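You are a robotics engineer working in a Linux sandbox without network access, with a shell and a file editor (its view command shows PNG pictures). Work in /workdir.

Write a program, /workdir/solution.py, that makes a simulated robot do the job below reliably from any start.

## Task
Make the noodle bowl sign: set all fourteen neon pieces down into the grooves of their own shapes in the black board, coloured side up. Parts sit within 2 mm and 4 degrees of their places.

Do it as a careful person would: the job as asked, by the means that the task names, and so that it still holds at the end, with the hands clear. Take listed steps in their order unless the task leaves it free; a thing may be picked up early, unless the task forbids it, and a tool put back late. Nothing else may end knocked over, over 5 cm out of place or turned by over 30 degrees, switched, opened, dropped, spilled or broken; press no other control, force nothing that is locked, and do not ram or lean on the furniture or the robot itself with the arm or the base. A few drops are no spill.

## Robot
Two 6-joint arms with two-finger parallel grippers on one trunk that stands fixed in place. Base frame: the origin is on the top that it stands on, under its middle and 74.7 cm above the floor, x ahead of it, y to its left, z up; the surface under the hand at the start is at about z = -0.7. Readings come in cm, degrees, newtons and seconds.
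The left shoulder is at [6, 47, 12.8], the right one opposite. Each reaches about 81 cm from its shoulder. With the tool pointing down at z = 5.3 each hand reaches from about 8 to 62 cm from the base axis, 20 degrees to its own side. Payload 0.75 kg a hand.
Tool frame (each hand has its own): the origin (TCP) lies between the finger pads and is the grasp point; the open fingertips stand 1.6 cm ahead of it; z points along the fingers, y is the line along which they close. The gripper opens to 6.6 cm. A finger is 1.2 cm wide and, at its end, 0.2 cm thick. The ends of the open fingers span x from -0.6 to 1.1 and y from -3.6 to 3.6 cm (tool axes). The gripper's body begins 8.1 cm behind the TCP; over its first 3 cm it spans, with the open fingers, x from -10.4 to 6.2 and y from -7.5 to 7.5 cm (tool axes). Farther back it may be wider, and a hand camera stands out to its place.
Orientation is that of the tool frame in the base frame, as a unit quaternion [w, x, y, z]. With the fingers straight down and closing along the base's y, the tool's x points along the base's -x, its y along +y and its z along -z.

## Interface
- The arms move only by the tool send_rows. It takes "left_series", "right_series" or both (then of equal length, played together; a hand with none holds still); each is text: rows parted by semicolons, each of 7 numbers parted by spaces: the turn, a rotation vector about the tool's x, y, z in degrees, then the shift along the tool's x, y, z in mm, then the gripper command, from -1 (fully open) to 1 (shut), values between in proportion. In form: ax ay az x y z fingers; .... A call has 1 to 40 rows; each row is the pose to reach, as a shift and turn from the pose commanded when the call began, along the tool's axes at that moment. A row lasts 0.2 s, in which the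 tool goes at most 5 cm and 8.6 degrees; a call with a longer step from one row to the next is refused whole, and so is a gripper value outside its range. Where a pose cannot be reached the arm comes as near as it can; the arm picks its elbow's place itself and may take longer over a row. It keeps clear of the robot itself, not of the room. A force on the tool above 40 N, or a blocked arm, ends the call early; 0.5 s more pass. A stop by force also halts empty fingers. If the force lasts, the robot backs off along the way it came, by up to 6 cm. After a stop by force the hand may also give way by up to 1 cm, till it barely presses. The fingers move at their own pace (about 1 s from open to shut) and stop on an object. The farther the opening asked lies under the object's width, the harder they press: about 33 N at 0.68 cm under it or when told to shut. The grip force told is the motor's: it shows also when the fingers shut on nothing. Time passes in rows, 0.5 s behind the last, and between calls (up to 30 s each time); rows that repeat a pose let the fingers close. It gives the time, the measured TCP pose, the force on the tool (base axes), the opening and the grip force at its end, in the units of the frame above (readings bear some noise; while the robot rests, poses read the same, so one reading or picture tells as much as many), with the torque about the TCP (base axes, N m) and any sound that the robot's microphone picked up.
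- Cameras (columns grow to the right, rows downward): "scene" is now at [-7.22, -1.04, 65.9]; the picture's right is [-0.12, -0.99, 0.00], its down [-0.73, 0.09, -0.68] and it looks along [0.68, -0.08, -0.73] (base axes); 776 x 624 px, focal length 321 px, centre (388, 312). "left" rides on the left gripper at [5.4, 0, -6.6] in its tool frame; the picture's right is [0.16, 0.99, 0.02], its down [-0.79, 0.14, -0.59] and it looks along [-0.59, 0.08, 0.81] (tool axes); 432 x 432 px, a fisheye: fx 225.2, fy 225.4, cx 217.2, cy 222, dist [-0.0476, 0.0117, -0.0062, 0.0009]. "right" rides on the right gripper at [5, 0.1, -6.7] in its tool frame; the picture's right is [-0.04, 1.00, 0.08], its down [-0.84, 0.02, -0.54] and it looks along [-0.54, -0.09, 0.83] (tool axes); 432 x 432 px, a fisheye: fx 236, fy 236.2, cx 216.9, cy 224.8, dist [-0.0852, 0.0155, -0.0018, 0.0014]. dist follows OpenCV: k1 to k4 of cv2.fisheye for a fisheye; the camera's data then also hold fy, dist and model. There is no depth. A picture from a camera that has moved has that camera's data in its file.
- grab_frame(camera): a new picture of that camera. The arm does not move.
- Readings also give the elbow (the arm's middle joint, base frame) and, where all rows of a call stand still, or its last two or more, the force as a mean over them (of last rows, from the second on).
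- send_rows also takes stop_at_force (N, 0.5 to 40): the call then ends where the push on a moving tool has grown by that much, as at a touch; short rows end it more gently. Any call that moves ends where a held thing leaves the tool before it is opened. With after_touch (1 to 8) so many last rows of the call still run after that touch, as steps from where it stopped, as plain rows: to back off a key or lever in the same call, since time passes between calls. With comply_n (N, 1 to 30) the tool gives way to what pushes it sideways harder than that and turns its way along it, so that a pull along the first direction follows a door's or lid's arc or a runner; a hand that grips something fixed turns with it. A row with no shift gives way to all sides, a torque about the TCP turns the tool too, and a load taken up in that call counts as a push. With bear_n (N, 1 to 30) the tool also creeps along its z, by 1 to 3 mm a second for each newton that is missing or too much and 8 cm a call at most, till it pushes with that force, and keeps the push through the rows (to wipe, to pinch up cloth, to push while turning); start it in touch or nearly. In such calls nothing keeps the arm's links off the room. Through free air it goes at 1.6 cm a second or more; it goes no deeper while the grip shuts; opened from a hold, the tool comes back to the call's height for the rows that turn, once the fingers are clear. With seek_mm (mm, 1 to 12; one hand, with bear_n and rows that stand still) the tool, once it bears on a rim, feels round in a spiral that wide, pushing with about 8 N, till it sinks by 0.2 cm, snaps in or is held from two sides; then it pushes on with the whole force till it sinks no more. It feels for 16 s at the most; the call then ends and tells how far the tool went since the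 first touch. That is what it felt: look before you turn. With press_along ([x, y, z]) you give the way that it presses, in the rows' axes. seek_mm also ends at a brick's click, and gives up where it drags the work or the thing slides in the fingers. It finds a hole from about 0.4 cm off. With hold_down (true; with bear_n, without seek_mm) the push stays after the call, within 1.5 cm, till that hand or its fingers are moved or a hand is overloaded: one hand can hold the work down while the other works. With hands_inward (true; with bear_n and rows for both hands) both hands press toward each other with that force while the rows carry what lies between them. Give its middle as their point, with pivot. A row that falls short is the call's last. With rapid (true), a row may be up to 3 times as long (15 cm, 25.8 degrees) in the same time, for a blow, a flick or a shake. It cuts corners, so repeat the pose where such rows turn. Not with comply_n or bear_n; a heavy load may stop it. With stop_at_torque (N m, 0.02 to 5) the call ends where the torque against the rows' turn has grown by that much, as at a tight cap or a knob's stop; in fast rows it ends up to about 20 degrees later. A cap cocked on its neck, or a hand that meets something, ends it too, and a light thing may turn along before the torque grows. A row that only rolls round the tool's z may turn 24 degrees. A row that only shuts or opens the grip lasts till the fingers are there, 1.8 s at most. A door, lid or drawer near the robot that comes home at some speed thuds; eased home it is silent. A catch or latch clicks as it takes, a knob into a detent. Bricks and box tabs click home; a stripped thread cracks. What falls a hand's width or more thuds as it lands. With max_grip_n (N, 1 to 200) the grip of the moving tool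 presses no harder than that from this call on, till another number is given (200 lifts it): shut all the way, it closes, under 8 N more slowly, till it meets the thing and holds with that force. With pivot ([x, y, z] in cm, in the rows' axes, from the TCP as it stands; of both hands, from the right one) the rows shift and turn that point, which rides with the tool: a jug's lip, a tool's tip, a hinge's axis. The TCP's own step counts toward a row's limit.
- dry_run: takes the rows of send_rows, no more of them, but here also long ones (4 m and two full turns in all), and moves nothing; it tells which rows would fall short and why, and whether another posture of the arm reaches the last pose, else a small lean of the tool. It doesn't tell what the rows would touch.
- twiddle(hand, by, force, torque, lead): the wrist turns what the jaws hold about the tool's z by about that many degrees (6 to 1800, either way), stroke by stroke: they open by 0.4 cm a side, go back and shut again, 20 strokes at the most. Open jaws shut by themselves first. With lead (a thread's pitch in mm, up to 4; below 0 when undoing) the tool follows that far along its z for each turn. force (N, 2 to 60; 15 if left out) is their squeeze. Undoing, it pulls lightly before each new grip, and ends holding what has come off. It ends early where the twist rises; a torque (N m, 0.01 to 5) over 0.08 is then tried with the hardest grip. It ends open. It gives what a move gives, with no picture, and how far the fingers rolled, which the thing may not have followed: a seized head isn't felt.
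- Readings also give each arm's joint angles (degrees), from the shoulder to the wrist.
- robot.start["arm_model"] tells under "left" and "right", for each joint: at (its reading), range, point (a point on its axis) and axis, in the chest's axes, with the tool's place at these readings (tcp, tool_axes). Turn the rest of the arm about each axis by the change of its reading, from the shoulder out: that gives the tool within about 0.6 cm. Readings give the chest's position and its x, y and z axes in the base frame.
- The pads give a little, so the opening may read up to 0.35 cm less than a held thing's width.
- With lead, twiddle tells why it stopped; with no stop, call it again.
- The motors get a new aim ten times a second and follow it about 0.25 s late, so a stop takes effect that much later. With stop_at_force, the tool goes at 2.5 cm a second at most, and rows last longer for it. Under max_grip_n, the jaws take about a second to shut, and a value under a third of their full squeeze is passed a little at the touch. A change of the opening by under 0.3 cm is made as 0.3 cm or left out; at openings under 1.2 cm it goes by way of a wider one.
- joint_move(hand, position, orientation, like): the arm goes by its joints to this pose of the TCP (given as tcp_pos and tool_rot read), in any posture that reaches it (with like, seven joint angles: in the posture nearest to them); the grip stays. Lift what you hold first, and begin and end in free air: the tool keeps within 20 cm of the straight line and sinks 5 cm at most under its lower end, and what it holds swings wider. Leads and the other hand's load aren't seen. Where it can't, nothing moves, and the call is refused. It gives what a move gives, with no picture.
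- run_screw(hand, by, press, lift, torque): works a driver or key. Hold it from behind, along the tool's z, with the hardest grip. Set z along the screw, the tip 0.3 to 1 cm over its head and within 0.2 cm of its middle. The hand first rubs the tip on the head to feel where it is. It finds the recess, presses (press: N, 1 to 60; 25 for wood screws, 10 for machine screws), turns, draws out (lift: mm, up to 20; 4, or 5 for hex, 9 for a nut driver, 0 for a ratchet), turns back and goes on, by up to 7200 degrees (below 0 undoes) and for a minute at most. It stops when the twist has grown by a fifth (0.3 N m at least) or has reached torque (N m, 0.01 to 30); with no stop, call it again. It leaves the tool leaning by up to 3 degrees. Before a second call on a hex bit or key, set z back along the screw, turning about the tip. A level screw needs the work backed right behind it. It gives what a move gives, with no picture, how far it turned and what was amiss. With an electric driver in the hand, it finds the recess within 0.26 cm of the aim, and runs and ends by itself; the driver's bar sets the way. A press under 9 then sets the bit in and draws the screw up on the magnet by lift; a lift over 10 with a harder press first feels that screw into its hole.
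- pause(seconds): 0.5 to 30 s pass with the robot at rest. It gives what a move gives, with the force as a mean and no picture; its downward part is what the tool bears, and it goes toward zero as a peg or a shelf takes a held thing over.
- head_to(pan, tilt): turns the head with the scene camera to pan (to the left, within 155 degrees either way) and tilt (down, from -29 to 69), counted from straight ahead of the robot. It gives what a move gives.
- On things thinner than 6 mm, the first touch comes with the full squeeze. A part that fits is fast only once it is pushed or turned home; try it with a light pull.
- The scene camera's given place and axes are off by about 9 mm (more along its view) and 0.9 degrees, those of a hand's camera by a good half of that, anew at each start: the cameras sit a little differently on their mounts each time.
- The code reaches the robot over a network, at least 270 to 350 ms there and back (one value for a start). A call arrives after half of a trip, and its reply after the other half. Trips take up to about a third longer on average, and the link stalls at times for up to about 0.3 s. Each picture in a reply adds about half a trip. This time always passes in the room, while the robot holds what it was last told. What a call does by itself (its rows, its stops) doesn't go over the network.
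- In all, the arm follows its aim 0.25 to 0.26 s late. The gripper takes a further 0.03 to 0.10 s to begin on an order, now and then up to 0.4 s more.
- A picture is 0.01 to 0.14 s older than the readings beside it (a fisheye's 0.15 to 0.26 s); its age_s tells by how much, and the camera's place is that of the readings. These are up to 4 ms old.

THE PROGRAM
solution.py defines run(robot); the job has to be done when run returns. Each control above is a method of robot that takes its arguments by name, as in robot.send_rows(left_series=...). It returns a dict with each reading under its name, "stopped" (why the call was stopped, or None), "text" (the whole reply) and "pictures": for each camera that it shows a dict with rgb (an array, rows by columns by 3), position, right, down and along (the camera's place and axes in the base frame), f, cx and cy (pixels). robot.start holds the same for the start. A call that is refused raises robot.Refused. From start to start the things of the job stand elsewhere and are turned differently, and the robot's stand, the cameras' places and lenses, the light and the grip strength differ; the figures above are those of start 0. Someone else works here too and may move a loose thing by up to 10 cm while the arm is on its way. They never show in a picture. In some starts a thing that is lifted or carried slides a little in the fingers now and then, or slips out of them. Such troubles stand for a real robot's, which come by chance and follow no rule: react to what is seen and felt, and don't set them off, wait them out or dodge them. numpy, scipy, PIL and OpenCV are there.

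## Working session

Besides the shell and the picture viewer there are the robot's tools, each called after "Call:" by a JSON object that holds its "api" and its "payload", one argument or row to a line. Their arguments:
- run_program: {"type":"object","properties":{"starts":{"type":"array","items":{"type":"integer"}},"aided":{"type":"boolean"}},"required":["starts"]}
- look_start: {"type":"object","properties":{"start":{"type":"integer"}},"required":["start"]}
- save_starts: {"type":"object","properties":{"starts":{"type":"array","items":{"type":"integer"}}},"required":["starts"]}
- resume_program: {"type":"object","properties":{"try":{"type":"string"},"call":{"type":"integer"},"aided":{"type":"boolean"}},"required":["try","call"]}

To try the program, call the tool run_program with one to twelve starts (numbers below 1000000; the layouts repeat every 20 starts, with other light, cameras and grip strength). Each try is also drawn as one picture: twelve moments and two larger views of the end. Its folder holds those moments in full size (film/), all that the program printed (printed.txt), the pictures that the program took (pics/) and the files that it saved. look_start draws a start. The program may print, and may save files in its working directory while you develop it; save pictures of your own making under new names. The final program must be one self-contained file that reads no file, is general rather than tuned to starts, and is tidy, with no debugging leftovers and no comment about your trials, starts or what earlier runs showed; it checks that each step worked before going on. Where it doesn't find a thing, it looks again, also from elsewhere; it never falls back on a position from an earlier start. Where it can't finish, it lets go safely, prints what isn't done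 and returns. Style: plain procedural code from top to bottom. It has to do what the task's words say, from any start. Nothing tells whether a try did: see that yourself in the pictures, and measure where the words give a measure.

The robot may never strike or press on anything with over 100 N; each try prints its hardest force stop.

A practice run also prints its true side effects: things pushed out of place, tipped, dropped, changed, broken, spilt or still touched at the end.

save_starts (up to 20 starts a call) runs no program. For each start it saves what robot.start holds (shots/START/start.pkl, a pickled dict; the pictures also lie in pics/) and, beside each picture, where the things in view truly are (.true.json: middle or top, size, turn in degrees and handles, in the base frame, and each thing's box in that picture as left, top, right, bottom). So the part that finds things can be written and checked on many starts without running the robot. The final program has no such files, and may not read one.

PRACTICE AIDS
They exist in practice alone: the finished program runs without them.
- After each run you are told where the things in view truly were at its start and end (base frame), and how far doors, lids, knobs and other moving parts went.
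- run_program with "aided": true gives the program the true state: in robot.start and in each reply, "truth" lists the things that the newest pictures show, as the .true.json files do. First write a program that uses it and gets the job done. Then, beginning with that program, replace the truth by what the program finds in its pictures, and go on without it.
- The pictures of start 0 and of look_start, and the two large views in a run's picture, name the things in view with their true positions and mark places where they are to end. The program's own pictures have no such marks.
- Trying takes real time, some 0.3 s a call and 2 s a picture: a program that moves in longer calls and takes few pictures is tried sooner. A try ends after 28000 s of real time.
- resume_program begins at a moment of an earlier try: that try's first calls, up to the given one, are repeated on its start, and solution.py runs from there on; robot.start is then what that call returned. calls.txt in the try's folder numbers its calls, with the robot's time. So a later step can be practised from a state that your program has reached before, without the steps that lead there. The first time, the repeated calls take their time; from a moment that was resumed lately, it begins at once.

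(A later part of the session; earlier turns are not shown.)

```bash
cd /workdir && ls -la && ls src runs && cat src/a_geometry.py
```

```text
total 19900
drwxr-xr-x  8 agent agent     4096 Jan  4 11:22 .
drwxr-xr-x 22 root  root      4096 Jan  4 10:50 ..
-rw-r--r--  1 agent agent      805 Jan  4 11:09 an1.py
-rw-r--r--  1 agent agent     1500 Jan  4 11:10 an2.py
-rw-r--r--  1 agent agent     1580 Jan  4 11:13 an3.py
-rw-r--r--  1 agent agent     1498 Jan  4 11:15 an4.py
-rw-r--r--  1 agent agent     1569 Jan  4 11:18 an5.py
-rw-r--r--  1 agent agent     1527 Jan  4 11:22 an6.py
-rw-r--r--  1 agent agent     1648 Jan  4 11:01 avg.py
-rw-r--r--  1 agent agent 19984278 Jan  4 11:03 ba.pkl
-rw-r--r--  1 agent agent     6567 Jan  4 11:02 ba.py
-rw-r--r--  1 agent agent     2854 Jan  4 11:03 exp_head.py
-rw-r--r--  1 agent agent      824 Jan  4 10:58 lib0.py
drwxr-xr-x  2 agent agent     4096 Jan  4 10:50 pics
-rw-r--r--  1 agent agent   175775 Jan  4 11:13 poses.pkl
drwxr-xr-x  6 agent agent     4096 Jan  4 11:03 runs
drwxr-xr-x 42 agent agent     4096 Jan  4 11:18 shots
-rw-r--r--  1 agent agent     4407 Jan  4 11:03 solution.py
drwxr-xr-x  2 agent agent     4096 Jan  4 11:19 src
drwxr-xr-x  3 agent agent     4096 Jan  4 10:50 start0
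-rw-r--r--  1 agent agent     1091 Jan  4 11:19 t_board.py
-rw-r--r--  1 agent agent     1924 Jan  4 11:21 t_col.py
drwxr-xr-x  2 agent agent     4096 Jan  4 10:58 v
-rw-r--r--  1 agent agent   122247 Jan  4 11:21 views0.pkl
runs:
002_start1
003_start0
004_start0
004_start7

src:
a_geometry.py
b_vision.py
"""Set the fourteen neon pieces of the noodle bowl sign into their grooves.

Lengths are in cm and angles in radians. Unless told otherwise, poses are 4x4 matrices in the board's frame:
its origin is the middle of the board's top and z points up. The grooves serve as the pattern on which the
arms and cameras are calibrated, so that every later reading and picture can be given in that frame.
"""
import cv2
import numpy as np
from scipy.spatial import cKDTree
from scipy.spatial.transform import Rotation

DEG = np.pi / 180
inv = np.linalg.inv
norm = np.linalg.norm

# ---------------------------------------------------------------- the sign's design, at scale 1

BOARD_HALF = np.array([19.0, 16.0])
BOARD_THICKNESS = 1.2
GROOVE_DEPTH = 0.6
GROOVE_PLAY = 0.06
HALF_WIDTH = 0.6
HEIGHT = 1.92
TRAY_FLOOR = 0.4
# The coloured part of a piece's cross-section, as (across, up); a pale strip lies below it.
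PROFILE = np.array([(0.6, 0.5), (0.6, 1.32), (0.52, 1.62), (0.3, 1.84), (0.0, 1.92),
                    (-0.3, 1.84), (-0.52, 1.62), (-0.6, 1.32), (-0.6, 0.5)])


def oval(a, b, degrees, middle=(0, 0)):
    return [(middle[0] + a * np.cos(d * DEG), middle[1] + b * np.sin(d * DEG)) for d in degrees]


def bar(length):
    return [[(-length / 2, 0), (length / 2, 0)]]


# kind: (colour, whether a half turn leaves it the same, centre lines)
KINDS = {
    "bowl arc": ("red", False, [oval(9.2, 7.5, np.linspace(184, 356, 9), (0, 5))]),
    "rim bar": ("red", True, bar(20)),
    "foot bar": ("red", True, bar(7.5)),
    "long bar": ("green", True, bar(27)),
    "chopstick": ("yellow", True, bar(12.5)),
    "zigzag": ("blue", False, [[(-4.4, 0.5), (-2.2, -0.5), (0, 0.5), (2.2, -0.5), (4.4, 0.5)]]),
    "steam wave": ("white", True, [[(0, -3.4), (-0.693, -2.267), (-0.693, -1.133),
                                    (0.693, 1.133), (0.693, 2.267), (0, 3.4)]]),
    "letter P": ("pink", False, [[(-1.5, -4.3), (-1.5, 2.9)],
                                 [(-1.5, 2.3)] + oval(1.7, 1.7, (90, 45, 0, -45, -90), (1, 0.6)) + [(-1.5, -1.1)]]),
    "letter H": ("pink", True, [[(-2, -3.6), (-2, 3.6)], [(2, -3.6), (2, 3.6)], [(-2, 0), (2, 0)]]),
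    "letter O": ("pink", False, [oval(2.2, 2.9, range(0, 361, 36)), [(1.9, 1.6), (3.4, 2.1), (3.8, 3.6)]]),
    "accent hook": ("orange", False, [[(-1.4, 0.4), (-0.3, 1.0), (0.7, 0.4), (0.6, -0.6), (-0.3, -1.5)]]),
}
# (kind, x, y, turn in degrees) of each groove
GROOVES = [
    ("bowl arc", -7, -8.1, 0), ("rim bar", -7, -0.6, 0), ("foot bar", -7, -13.8, 0), ("long bar", 8, 0, 90),
    ("chopstick", -1.6, 8.6, 68), ("chopstick", 1.8, 7.8, 63), ("zigzag", -7, -5, 0),
    ("steam wave", -15.5, 7.5, 0), ("steam wave", -11.5, 9.8, 0), ("steam wave", -7.5, 7.5, 0),
    ("letter P", 13.5, 11.5, 0), ("letter H", 13.9, 1.8, 0), ("letter O", 13.7, -11.2, 0),
    ("accent hook", 13.6, -4.8, 0),
]

# ---------------------------------------------------------------- poses


def pose(rotation=None, position=(0, 0, 0)):
    result = np.eye(4)
    if rotation is not None:
        result[:3, :3] = rotation
    result[:3, 3] = position
    return result


def spin(axis, angle):
    """Rotation matrices about the x (0), y (1) or z (2) axis, for one angle or an array of them."""
    angle = np.asarray(angle, float)
    i, j = (axis + 1) % 3, (axis + 2) % 3
    result = np.zeros(angle.shape + (3, 3))
    result[..., axis, axis] = 1
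    result[..., i, i] = result[..., j, j] = np.cos(angle)
    result[..., j, i] = np.sin(angle)
    result[..., i, j] = -np.sin(angle)
    return result


def flat(x, y, z, yaw=0.0):
    return pose(spin(2, yaw), (x, y, z))


def yaw_of(where):
    return np.arctan2(where[1, 0], where[0, 0])


def lean_of(where):
    return np.arccos(np.clip(where[2, 2], -1, 1))


def raised(where, height):
    return flat(0, 0, height) @ where


def from_six(six):
    return pose(Rotation.from_rotvec(six[3:]).as_matrix(), six[:3])


def to_six(where):
    return np.concatenate([where[..., :3, 3], Rotation.from_matrix(where[..., :3, :3]).as_rotvec()], -1)


def apply(where, points):
    return np.asarray(points, float) @ where[:3, :3].T + where[:3, 3]


def unit(vectors):
    return vectors / (norm(vectors, axis=-1, keepdims=True) + 1e-12)


def at_height(points, z):
    points = np.asarray(points, float)
    return np.concatenate([points[..., :2], np.broadcast_to(z, points.shape[:-1])[..., None]], -1)

# ---------------------------------------------------------------- models of the pieces and the board


def mitre(line):
    """A centre line's nodes, its segments' directions, the sideways offset per unit width at each node,
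    and whether it is a closed ring."""
    nodes = at_height(line, 0)
    closed = norm(nodes[0] - nodes[-1]) < 1e-6
    along = unit(np.diff(nodes, axis=0))
    left = np.cross([0, 0, 1], along)
    before = np.vstack([left[-1 if closed else 0], left])
    after = np.vstack([left, left[0 if closed else -1]])
    return nodes, along, (before + after) / (1 + (before * after).sum(1))[:, None], closed


def spread(a, b, step, margin=0.0):
    """Points about a step apart between a and b, keeping a margin from both."""
    length = norm(b - a)
    margin = min(margin, length / 2)
    count = max(1, round((length - 2 * margin) / step))
    return a + np.outer(margin + (np.arange(count) + 0.5) / count * (length - 2 * margin), (b - a) / length)


def split_blocks(rings):
    """Short convex blocks that fill the space between successive cross-sections."""
    blocks = []
    for a, b in zip(rings, rings[1:]):
        cuts = np.linspace(a, b, 2 + int(norm(b[0] - a[0]) / 1.5))
        blocks += [np.vstack(pair) for pair in zip(cuts, cuts[1:])]
    return blocks


def build_shape(kind, scale):
    """Samples of a piece: its edges with the normals of both faces, its blocks, spine and sole."""
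    colour, half_turn, lines = KINDS[kind]
    edges, blocks, spine, sole = [], [], [], []
    slope = np.roll(PROFILE, -1, axis=0) - PROFILE
    for line in lines:
        nodes, along, offset, closed = mitre(line)
        rings = at_height(nodes[:, None] + offset[:, None] * PROFILE[None, :, :1], PROFILE[:, 1])
        faces = unit(at_height(np.cross([0, 0, 1], along)[:, None] * slope[None, :, 1:], -slope[:, 0]))
        first = faces[-1] if closed else np.tile(-along[0], (len(PROFILE), 1))
        bands = [first, *faces, np.tile(along[-1], (len(PROFILE), 1))]
        for k in range(len(PROFILE)):
            for i in range(len(along)):
                for point in spread(rings[i, k], rings[i + 1, k], 0.22, 0.04):
                    edges.append((point * scale, along[i], faces[i, k - 1], faces[i, k]))
            for i in range(len(nodes) - closed):
                a, b = rings[i, k], rings[i, (k + 1) % len(PROFILE)]
                for point in spread(a, b, 0.14, 0.03):
                    edges.append((point * scale, unit(b - a), bands[i][k], bands[i + 1][k]))
        blocks += split_blocks(rings)
        for i in range(len(along)):
            spine += list(spread(nodes[i], nodes[i + 1], 0.25))
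            corners = at_height([rings[i, 0], rings[i + 1, 0], rings[i + 1, -1], rings[i, -1]], 0)
            for a, b in zip(corners, np.roll(corners, -1, axis=0)):
                sole += [a, *spread(a, b, 0.3)]
    spine = np.array(spine) * scale
    return {"kind": kind, "colour": colour, "half_turn": half_turn, "straight": len(lines) == 1 and len(lines[0]) == 2,
            "scale": scale, "edges": np.array(edges), "blocks": np.array(blocks) * scale, "spine": spine,
            "sole": np.array(sole) * scale, "radius": norm(sole, axis=1).max() * scale}


def within(quads, points):
    """Which points lie in any of these anticlockwise quadrilaterals."""
    result = np.zeros(len(points), bool)
    for quad in quads:
        side = np.roll(quad, -1, axis=0) - quad
        to = points[:, None, :2] - quad[:, :2]
        result |= (side[:, 0] * to[..., 1] - side[:, 1] * to[..., 0] >= -1e-9).all(1)
    return result


def build_board(scale):
    """Samples (point, direction) of the grooves' walls and the board's rim, each with its dark side to the right."""
    quads, edges, owners = [], [], []
    for index, (kind, x, y, turn) in enumerate(GROOVES):
        for line in KINDS[kind][2]:
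            nodes, along, offset, closed = mitre(apply(flat(x, y, 0, turn * DEG), at_height(line, 0)))
            if not closed:
                nodes[0] -= GROOVE_PLAY * along[0]
                nodes[-1] += GROOVE_PLAY * along[-1]
            left, right = (nodes + side * (HALF_WIDTH + GROOVE_PLAY) * offset for side in (1, -1))
            for i in range(len(along)):
                quads.append([right[i], right[i + 1], left[i + 1], left[i]])
                for a, b in zip(quads[-1], np.roll(quads[-1], -1, axis=0)):
                    edges += [(point, unit(b - a)) for point in spread(a, b, 0.3, 0.1)]
        owners += [index] * (len(edges) - len(owners))
    corners = at_height(BOARD_HALF * [(-1, 1), (1, 1), (1, -1), (-1, -1)], 0)
    for a, b in zip(corners, np.roll(corners, -1, axis=0)):
        edges += [(point, unit(b - a)) for point in spread(a, b, 0.8, 0.5)]
    owners += [-1] * (len(edges) - len(owners))
    quads, edges = np.array(quads), np.array(edges)
    beyond = edges[:, 0] + 0.05 * np.cross(edges[:, 1], [0, 0, 1])
    real = ~within(quads, beyond + 0.12 * edges[:, 1]) & ~within(quads, beyond - 0.12 * edges[:, 1])
    blocks = [block for quad in quads for block in split_blocks([quad[[0, 3]], quad[[1, 2]]])]
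    return {"scale": scale, "quads": quads * scale, "blocks": np.array(blocks) * scale,
            "points": edges[real, 0] * scale, "along": edges[real, 1], "owner": np.array(owners)[real]}


def seat_of(index, scale):
    """The pose of a piece that lies in this groove."""
    _, x, y, turn = GROOVES[index]
    return flat(x * scale, y * scale, -GROOVE_DEPTH * scale, turn * DEG)
```

```bash
cd /workdir && cat src/b_vision.py && cat exp_head.py && cat lib0.py && cat t_col.py
```

```text
# ---------------------------------------------------------------- pictures


def make_view(picture):
    """A picture made ready for measuring; "told" is the camera's pose as the robot gives it."""
    axes = np.array([picture["right"], picture["down"], picture["along"]], float).T
    told = pose(Rotation.from_matrix(axes).as_matrix(), picture["position"])
    rgb = cv2.GaussianBlur(np.asarray(picture["rgb"], np.float32), (0, 0), 0.7)
    free = np.zeros(rgb.shape[:2], np.uint8)
    free[3:-3, 3:-3] = 1
    if picture.get("dist") is not None:
        rows, columns = np.indices(free.shape)
        free[np.hypot(columns - picture["cx"], rows - picture["cy"]) > 0.5 * len(free)] = 0
    return {"rgb": rgb, "grey": rgb.mean(2), "free": free, "told": told, "pose": told, "dist": picture.get("dist"),
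            "focal": np.array([picture["f"], picture.get("fy", picture["f"])]),
            "centre": np.array([picture["cx"], picture["cy"]])}


def project(view, points):
    """Pixels of points given in the camera's own frame."""
    across, depth = points[..., :2], points[..., 2:]
    if view["dist"] is None:
        return view["centre"] + view["focal"] * across / np.maximum(depth, 1.0)
    radius = norm(across, axis=-1, keepdims=True) + 1e-9
    angle = np.arctan2(radius, depth)
    square = np.minimum(angle, 1.3) ** 2
    k1, k2, k3, k4 = view["dist"]
    bent = angle * (1 + square * (k1 + square * (k2 + square * (k3 + square * k4))))
    return view["centre"] + view["focal"] * across / radius * bent


def pixels_of(view, points):
    return project(view, apply(inv(view["pose"]), points))


def sample(image, pixels, how=cv2.INTER_LINEAR):
    """The image's values at an array of pixels; zero outside the image."""
    grid = np.asarray(pixels, np.float32)
    if grid.size == 0:
        return np.zeros(grid.shape[:-1] + image.shape[2:], image.dtype)
    values = cv2.remap(image, grid.reshape(len(grid), -1, 2), None, how)
    return values.reshape(grid.shape[:-1] + image.shape[2:])


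def is_set(mask, pixels):
    return sample(mask, pixels, cv2.INTER_NEAREST) > 0


def fill_hulls(size, groups):
    mask = np.zeros(size, np.uint8)
    for group in np.round(np.clip(groups, -5000, 5000) * 8).astype(np.int32):
        cv2.fillConvexPoly(mask, cv2.convexHull(group), 1, shift=3)
    return mask


def grow(mask, pixels):
    return cv2.dilate(mask, cv2.getStructuringElement(cv2.MORPH_ELLIPSE, (2 * pixels + 1, 2 * pixels + 1)))


def silhouette(view, blocks, where):
    return fill_hulls(view["free"].shape, pixels_of(view, apply(where, blocks)))


def without(view, things, margin=3):
    """The same view with these (blocks, pose) pairs blanked out."""
    hidden = np.zeros_like(view["free"])
    for blocks, where in things:
        hidden |= silhouette(view, blocks, where)
    return dict(view, free=view["free"] & (1 - grow(hidden, margin)))


def plan_pixels(view, low, high, z, step):
    """The pixel of each cell of a level grid; x runs along its columns and y along its rows."""
    grid = np.stack(np.meshgrid(np.arange(low[0], high[0], step), np.arange(low[1], high[1], step)), -1)
    return pixels_of(view, at_height(grid, z))

# ---------------------------------------------------------------- fitting outlines to pictures


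def project_edges(view, where, points, along, outward):
    """Pixels and outward picture normals of edge samples, and how far they move along those normals
    per cm of the samples' own movement."""
    to_camera = inv(view["pose"]) @ where
    local = apply(to_camera, points)
    pixels = project(view, local)
    slopes = np.stack([project(view, local + 0.01 * axis) - pixels for axis in to_camera[:3, :3].T], -1) / 0.01
    normals = unit(np.einsum("nij,nj->ni", slopes, along)[:, ::-1] * [1, -1])
    gain = np.einsum("ni,nij->nj", normals, slopes)
    sign = np.sign((gain * outward).sum(1))[:, None]
    return pixels, normals * sign, gain * sign


def cross_cuts(image, pixels, normals, reach):
    """The image along each normal in half-pixel steps, to 2.5 pixels beyond the reach."""
    steps = np.arange(-reach - 2.5, reach + 2.6, 0.5)
    return sample(image, pixels[:, None] + normals[:, None] * steps[:, None], cv2.INTER_CUBIC)


def locate_steps(slope, merit, reach, least):
    """Offset of the most telling peak of the slope in each cut; NaN where none reaches the least merit."""
    steps = np.arange(-reach, reach + 0.1, 0.5)
    before, here, after = slope[:, :-2], slope[:, 1:-1], slope[:, 2:]
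    merit = merit[:, 1:-1] * ((here >= before) & (here >= after))
    best = np.arange(len(slope)), (merit * (1 - 0.6 * (steps / reach) ** 2)).argmax(1)
    bend = np.minimum(before[best] - 2 * here[best] + after[best], -1e-6)
    return np.where(merit[best] > least, steps[best[1]] + 0.25 * (before[best] - after[best]) / bend, np.nan)


def fit_pose(start, measure, sigma, reaches, pivot=(0, 0, 0), guess=None):
    """Move a model from its start pose till its edges lie on those that measure(pose, reach) finds.

    sigma is the expected shift and turn about the pivot, in the model's own axes."""
    about = pose(position=pivot)
    where = start if guess is None else guess
    prior = np.diag(1 / np.square(sigma))
    for reach in reaches:
        points, gain, offsets = measure(where, reach)
        seen = np.isfinite(offsets)
        rows, found = np.hstack([gain, np.cross(points - pivot, gain)])[seen], offsets[seen]
        so_far = to_six(inv(start @ about) @ where @ about)
        step = np.zeros(6)
        for width in np.linspace(0.6, 0.2, 4) * reach:
            weights = 1 / (1 + ((found - rows @ step) / width) ** 2) ** 2 / (0.5 * reach) ** 2
            certainty = (rows.T * weights) @ rows
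            step = np.linalg.solve(certainty + prior, rows.T @ (weights * found) - prior @ so_far)
        where = where @ about @ from_six(step) @ inv(about)
    hits = int((abs(found - rows @ step) < 0.8).sum())
    return {"pose": where, "hits": hits, "share": hits / max(len(offsets), 1), "certainty": certainty,
            "doubt": np.sqrt(np.diag(inv(certainty + prior))), "moved": so_far + step}

# ---------------------------------------------------------------- the board in pictures


def visible_board_edges(board, camera):
    """The borders of the pale groove floors from this camera position: a near wall's top or a far wall's foot."""
    points, along, rim = board["points"], board["along"], board["owner"] < 0
    outward = np.cross(along, [0, 0, 1])
    depth = GROOVE_DEPTH * board["scale"]
    far = ((camera - points) * outward).sum(1) < 0
    shift = (camera - points) * depth / camera[2] * np.where(far, 1, -1)[:, None]
    seen = np.where(rim, ~far, within(board["quads"], points - 0.35 * outward + shift))
    return at_height(points, -depth * far)[seen], along[seen], outward[seen]


def measure_board(view, edges, where, reach):
    points, along, outward = edges
    pixels, normals, gain = project_edges(view, where, points, along, outward)
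    usable = is_set(view["free"], pixels) & ((gain * outward).sum(1) > (2 if view["dist"] is None else 4))
    cuts = cross_cuts(view["grey"], pixels[usable], normals[usable], reach)
    drop = cuts[:, 3:-5] - cuts[:, 5:-3]
    return points[usable], gain[usable], locate_steps(drop, drop, reach, 3.5)


def fit_camera(view, board, sigma, reaches):
    """The fit of the board's edges in a view, with the camera pose that it implies."""
    edges = visible_board_edges(board, view["pose"][:3, 3])
    fit = fit_pose(np.eye(4), lambda where, reach: measure_board(view, edges, where, reach),
                   np.repeat(sigma, 3), reaches, view["pose"][:3, 3])
    fit["camera"] = inv(fit["pose"]) @ view["pose"]
    return fit


def match_board(view, low, high, yaws, scales):
    """Where the groove pattern best matches the view, laid out flat at z = 0: (score, pose, scale), best first."""
    step = 0.4
    pixels = plan_pixels(view, low, high, -0.3, step)
    pale = np.log(sample(view["rgb"].min(2), pixels) + 25)
    ridges = np.minimum(cv2.morphologyEx(pale, cv2.MORPH_TOPHAT, np.ones((7, 7), np.uint8)), 0.5)
    ridges = cv2.GaussianBlur(ridges * is_set(view["free"], pixels), (0, 0), 1.0)
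    quads, half, matches = build_board(1.0)["quads"], 66, []
    for scale in scales:
        for yaw in yaws:
            drawn = apply(flat(0, 0, 0, yaw), quads * scale)[..., :2] / step + half
            pattern = fill_hulls((2 * half + 1, 2 * half + 1), drawn).astype(np.float32)
            pattern -= cv2.GaussianBlur(pattern, (0, 0), 4)
            _, score, _, cell = cv2.minMaxLoc(cv2.matchTemplate(ridges, pattern / norm(pattern), cv2.TM_CCORR))
            matches.append((score, flat(*(low + (np.array(cell) + half) * step), 0, yaw), scale))
    return sorted(matches, key=lambda match: -match[0])


def settle_camera(view, board, camera):
    """The fit of a camera from a rough pose, or None if the board's edges do not bear it out."""
    wide = (5, 4, 3) if view["dist"] is None else (14, 14, 12, 10, 8, 6)
    for reaches in (wide, wide[-2:] + (3, 2, 2)):
        fit = fit_camera(dict(view, pose=camera), board, (3, 8 * DEG), reaches)
        camera = fit["camera"]
    return fit if fit["hits"] > 150 and fit["share"] > 0.6 else None


def find_board(view):
    """The scene camera's fit over the board, at scale 1, or None."""
    matches = match_board(view, np.array([-5, -55]), (90, 55), np.arange(0, 360, 4) * DEG, (0.92, 1.0, 1.08))
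    for _, where, scale in matches[:4]:
        camera = inv(where) @ view["told"]
        fit = settle_camera(view, build_board(1.0), pose(camera[:3, :3], camera[:3, 3] / scale))
        if fit:
            return fit
    return None


def find_hand_camera(view, board):
    """The fit of a hand camera whose pose may be many degrees off, or None."""
    fit = settle_camera(view, board, view["pose"])
    leans = sorted(((a, b) for a in (0, -5, 5) for b in (0, -5, 5)), key=norm)
    while not fit and leans:
        lean = Rotation.from_rotvec([*leans.pop(0), 0], degrees=True).as_matrix()
        camera = pose(lean @ view["pose"][:3, :3], view["pose"][:3, 3])
        matches = match_board(dict(view, pose=camera), np.array([-33, -33]), (33, 33),
                              np.arange(-10, 11, 2.5) * DEG, [board["scale"]])
        fit = settle_camera(view, board, inv(matches[0][1]) @ camera)
    return fit


def groove_colour(view, board):
    """The colour of the grey groove floors, which gives a camera's colour cast."""
    pixels = pixels_of(view, at_height(board["blocks"].mean(1), -0.3))
    return np.median(sample(view["rgb"], pixels[is_set(view["free"], pixels)]), axis=0)

import numpy as np, pickle, time
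from scipy.spatial.transform import Rotation as Rot
LOG=[]
def q2R(q): return Rot.from_quat([q[1],q[2],q[3],q[0]]).as_matrix()
def R2q(R):
    q=Rot.from_matrix(R).as_quat(); return [float(q[3]),float(q[0]),float(q[1]),float(q[2])]
def down(yaw,tilt=0):
    return Rot.from_euler('z',yaw,degrees=True).as_matrix()@np.diag([-1.,1,-1])@Rot.from_euler('y',tilt,degrees=True).as_matrix()
def call(robot,name,keep=(),tag='',**kw):
    t=time.time()
    r=getattr(robot,name)(**kw)
    t1=time.time()-t
    d={k:v for k,v in r.items() if k!='pictures'}
    d['pictures']={c:dict(r['pictures'][c]) for c in keep}
    LOG.append((name,kw,tag,d))
    print(len(LOG)-1,name,tag,'%.2f'%t1,'%.2f'%(time.time()-t),list(r.get('pictures',{}).keys()),r.get('time'),r.get('stopped'))
    return r
def save():
    pickle.dump(LOG,open('log.pkl','wb'))
SG={'left':-1,'right':1}
def ry(a): return Rot.from_euler('y',a,degrees=True).as_matrix()
def rz(a): return Rot.from_euler('z',a,degrees=True).as_matrix()
def fk(hand,q):
    m=SG[hand];A=rz(m*q[0]);R=A@ry(q[1]+q[2])@rz(m*q[3])@ry(q[4])@rz(m*q[5])
    T=np.eye(4);T[:3,:3]=R;T[:3,3]=np.array([6,-47*m,12.8])+A@(ry(q[1])@[6,0,30]+ry(q[1]+q[2])@[0,0,30])+R[:,2]*19.98
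    return T
def ik(hand,T):
    m=SG[hand];w=T[:3,3]-T[:3,2]*19.98-[6,-47*m,12.8];a=np.hypot(6,30);b=30;d=np.linalg.norm(w)
    q0=np.degrees(np.arctan2(w[1],w[0]));e=np.arccos((d*d-a*a-b*b)/(2*a*b))
    s=np.arctan2(np.hypot(w[0],w[1]),w[2])-np.arctan2(b*np.sin(e),a+b*np.cos(e));o=np.arctan2(6,30)
    q1=np.degrees(s-o);q2=np.degrees(e+o);W=(rz(q0)@ry(q1+q2)).T@T[:3,:3]
    return np.array([m*q0,q1,q2,m*np.degrees(np.arctan2(W[1,2],W[0,2])),np.degrees(np.arccos(W[2,2])),m*np.degrees(np.arctan2(W[2,1],-W[2,0]))])
def mk(R,p):
    T=np.eye(4);T[:3,:3]=R;T[:3,3]=p;return T
def jq(r,hand): return np.array(r[hand+'_joint angles'])[[0,1,3,4,5,6]]
def rT(r,hand): return mk(q2R(r[hand+'_tool_rot']),r[hand+'_tcp_pos'])
CMD={}
def jm(robot,hand,T,tag=''):
    r=call(robot,'joint_move',tag=tag,hand=hand,position=[float(x) for x in T[:3,3]],orientation=R2q(T[:3,:3]));CMD[hand]=T;LOG[-1][3]['cmd']=dict(CMD);return r
def rows(robot,hand,Ts,g=-1,tag='',**kw):
    s=[]
    for T in Ts:
        D=np.linalg.inv(CMD[hand])@T
        s.append(' '.join('%.4f'%v for v in [*Rot.from_matrix(D[:3,:3]).as_rotvec(degrees=True),*D[:3,3]*10,g]))
    r=call(robot,'send_rows',tag=tag,**{hand+'_series':';'.join(s)},**kw);CMD[hand]=Ts[-1];LOG[-1][3]['cmd']=dict(CMD);return r
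def line(A,B,dp=3,dr=7):
    v=Rot.from_matrix(A[:3,:3].T@B[:3,:3]).as_rotvec();n=int(max(np.linalg.norm(B[:3,3]-A[:3,3])/dp,np.degrees(np.linalg.norm(v))/dr))+1
    return [mk(A[:3,:3]@Rot.from_rotvec(v*t).as_matrix(),A[:3,3]*(1-t)+B[:3,3]*t) for t in np.arange(1,n+1)/n]
def pic(robot,c,tag=''): return call(robot,'grab_frame',keep=[c],tag=tag,camera=c)
import pickle,json,numpy as np,cv2
def load(i):
    s=pickle.load(open(f'shots/{i}/start.pkl','rb'))
    t=json.load(open(f'shots/{i}/pics/000_scene.true.json'))['things']
    return s,t
def proj(p,P):
    d=P-np.array(p['position']);x=d@np.array(p['right']);y=d@np.array(p['down']);z=d@np.array(p['along'])
    if 'dist' in p:
        r=np.hypot(x,y)+1e-9;th=np.arctan2(r,z);k=p['dist']
        td=th*(1+k[0]*th**2+k[1]*th**4+k[2]*th**6+k[3]*th**8)
        return np.stack([p['cx']+p['f']*td*x/r,p['cy']+p['fy']*td*y/r],-1)
    return np.stack([p['cx']+p['f']*x/z,p['cy']+p['f']*y/z],-1)
def top(p,z,x0,x1,y0,y1,res):
    X,Y=np.meshgrid(np.arange(x1,x0,-res),np.arange(y1,y0,-res),indexing='ij')
    uv=proj(p,np.stack([X,Y,X*0+z],-1)).astype(np.float32)
    return cv2.remap(p['rgb'],uv[...,0],uv[...,1],cv2.INTER_CUBIC)
exec(open('src/a_geometry.py').read()+open('src/b_vision.py').read())
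from lib0 import load
import time,pickle
np.set_printoptions(linewidth=200,suppress=True,precision=2)
NM={'neon chopstick bar':'chopstick','neon letter p':'letter P','neon letter h':'letter H','neon letter o':'letter O'}
def truth(t):
    b=t[0];sc=(b['size'][0]+b['size'][1])/70;B=flat(*b['centre'][:2],b['foot_top_z'][1],b['yaw']*DEG);out=[]
    for x in t:
        if x['name'].startswith('neon'):
            k=NM.get(x['name'],x['name'][5:]);so=build_shape(k,sc)['sole'];c=(so.min(0)+so.max(0))/2
            out.append((k,inv(B)@flat(*x['centre'][:2],x['foot_top_z'][0],x['yaw']*DEG)@flat(-c[0],-c[1],0)))
    return sc,B,out
if __name__=='__main__':
  D={};V=[]
  for i in range(40):
    s,t=load(i);sc,B,P=truth(t);bd=build_board(sc)
    for c in('scene','left','right'):
        v=make_view(s['pictures'][c])
        if c=='scene':
            f=find_board(v);f['camera'][:3,3]*=sc
        else:
            v['pose']=inv(B)@v['told'];v['free'][180:,:150]=0;v['free'][180:,260:]=0;f=find_hand_camera(v,bd)
        v['pose']=f['camera'];w=groove_colour(v,bd);v['white']=w;V.append((i,c,v['pose'],w,sc,P))
        im=cv2.cvtColor(v['rgb']/w,cv2.COLOR_RGB2HSV)
        def add(k,pts):
            px=pixels_of(v,pts);px=px[is_set(v['free'],px)]
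            if len(px)>10:
                x=sample(im,px,0);x[:,0]=(x[:,0]+90)%360-90;D.setdefault(k,[]).append(np.median(x,0))
        for k,T in P:
            sh=build_shape(k,sc);add(sh['colour'],apply(T,at_height(sh['spine'],1.5)))
        add('table',at_height(spread(np.array([-15,-17.5]),np.array([15,-17.5]),1)*sc,-1.2))
        tr=t[-1];add(tr['name'],apply(inv(B),np.array(tr['centre'])+np.random.uniform(-9,9,(200,3))*[1,1,0]))
        D.setdefault('w',[]).append(w)
  for k,v in D.items(): print(k,len(v),*np.percentile(v,[1,5,50,95,99],axis=0).T)
  pickle.dump(V,open('views0.pkl','wb'))
```

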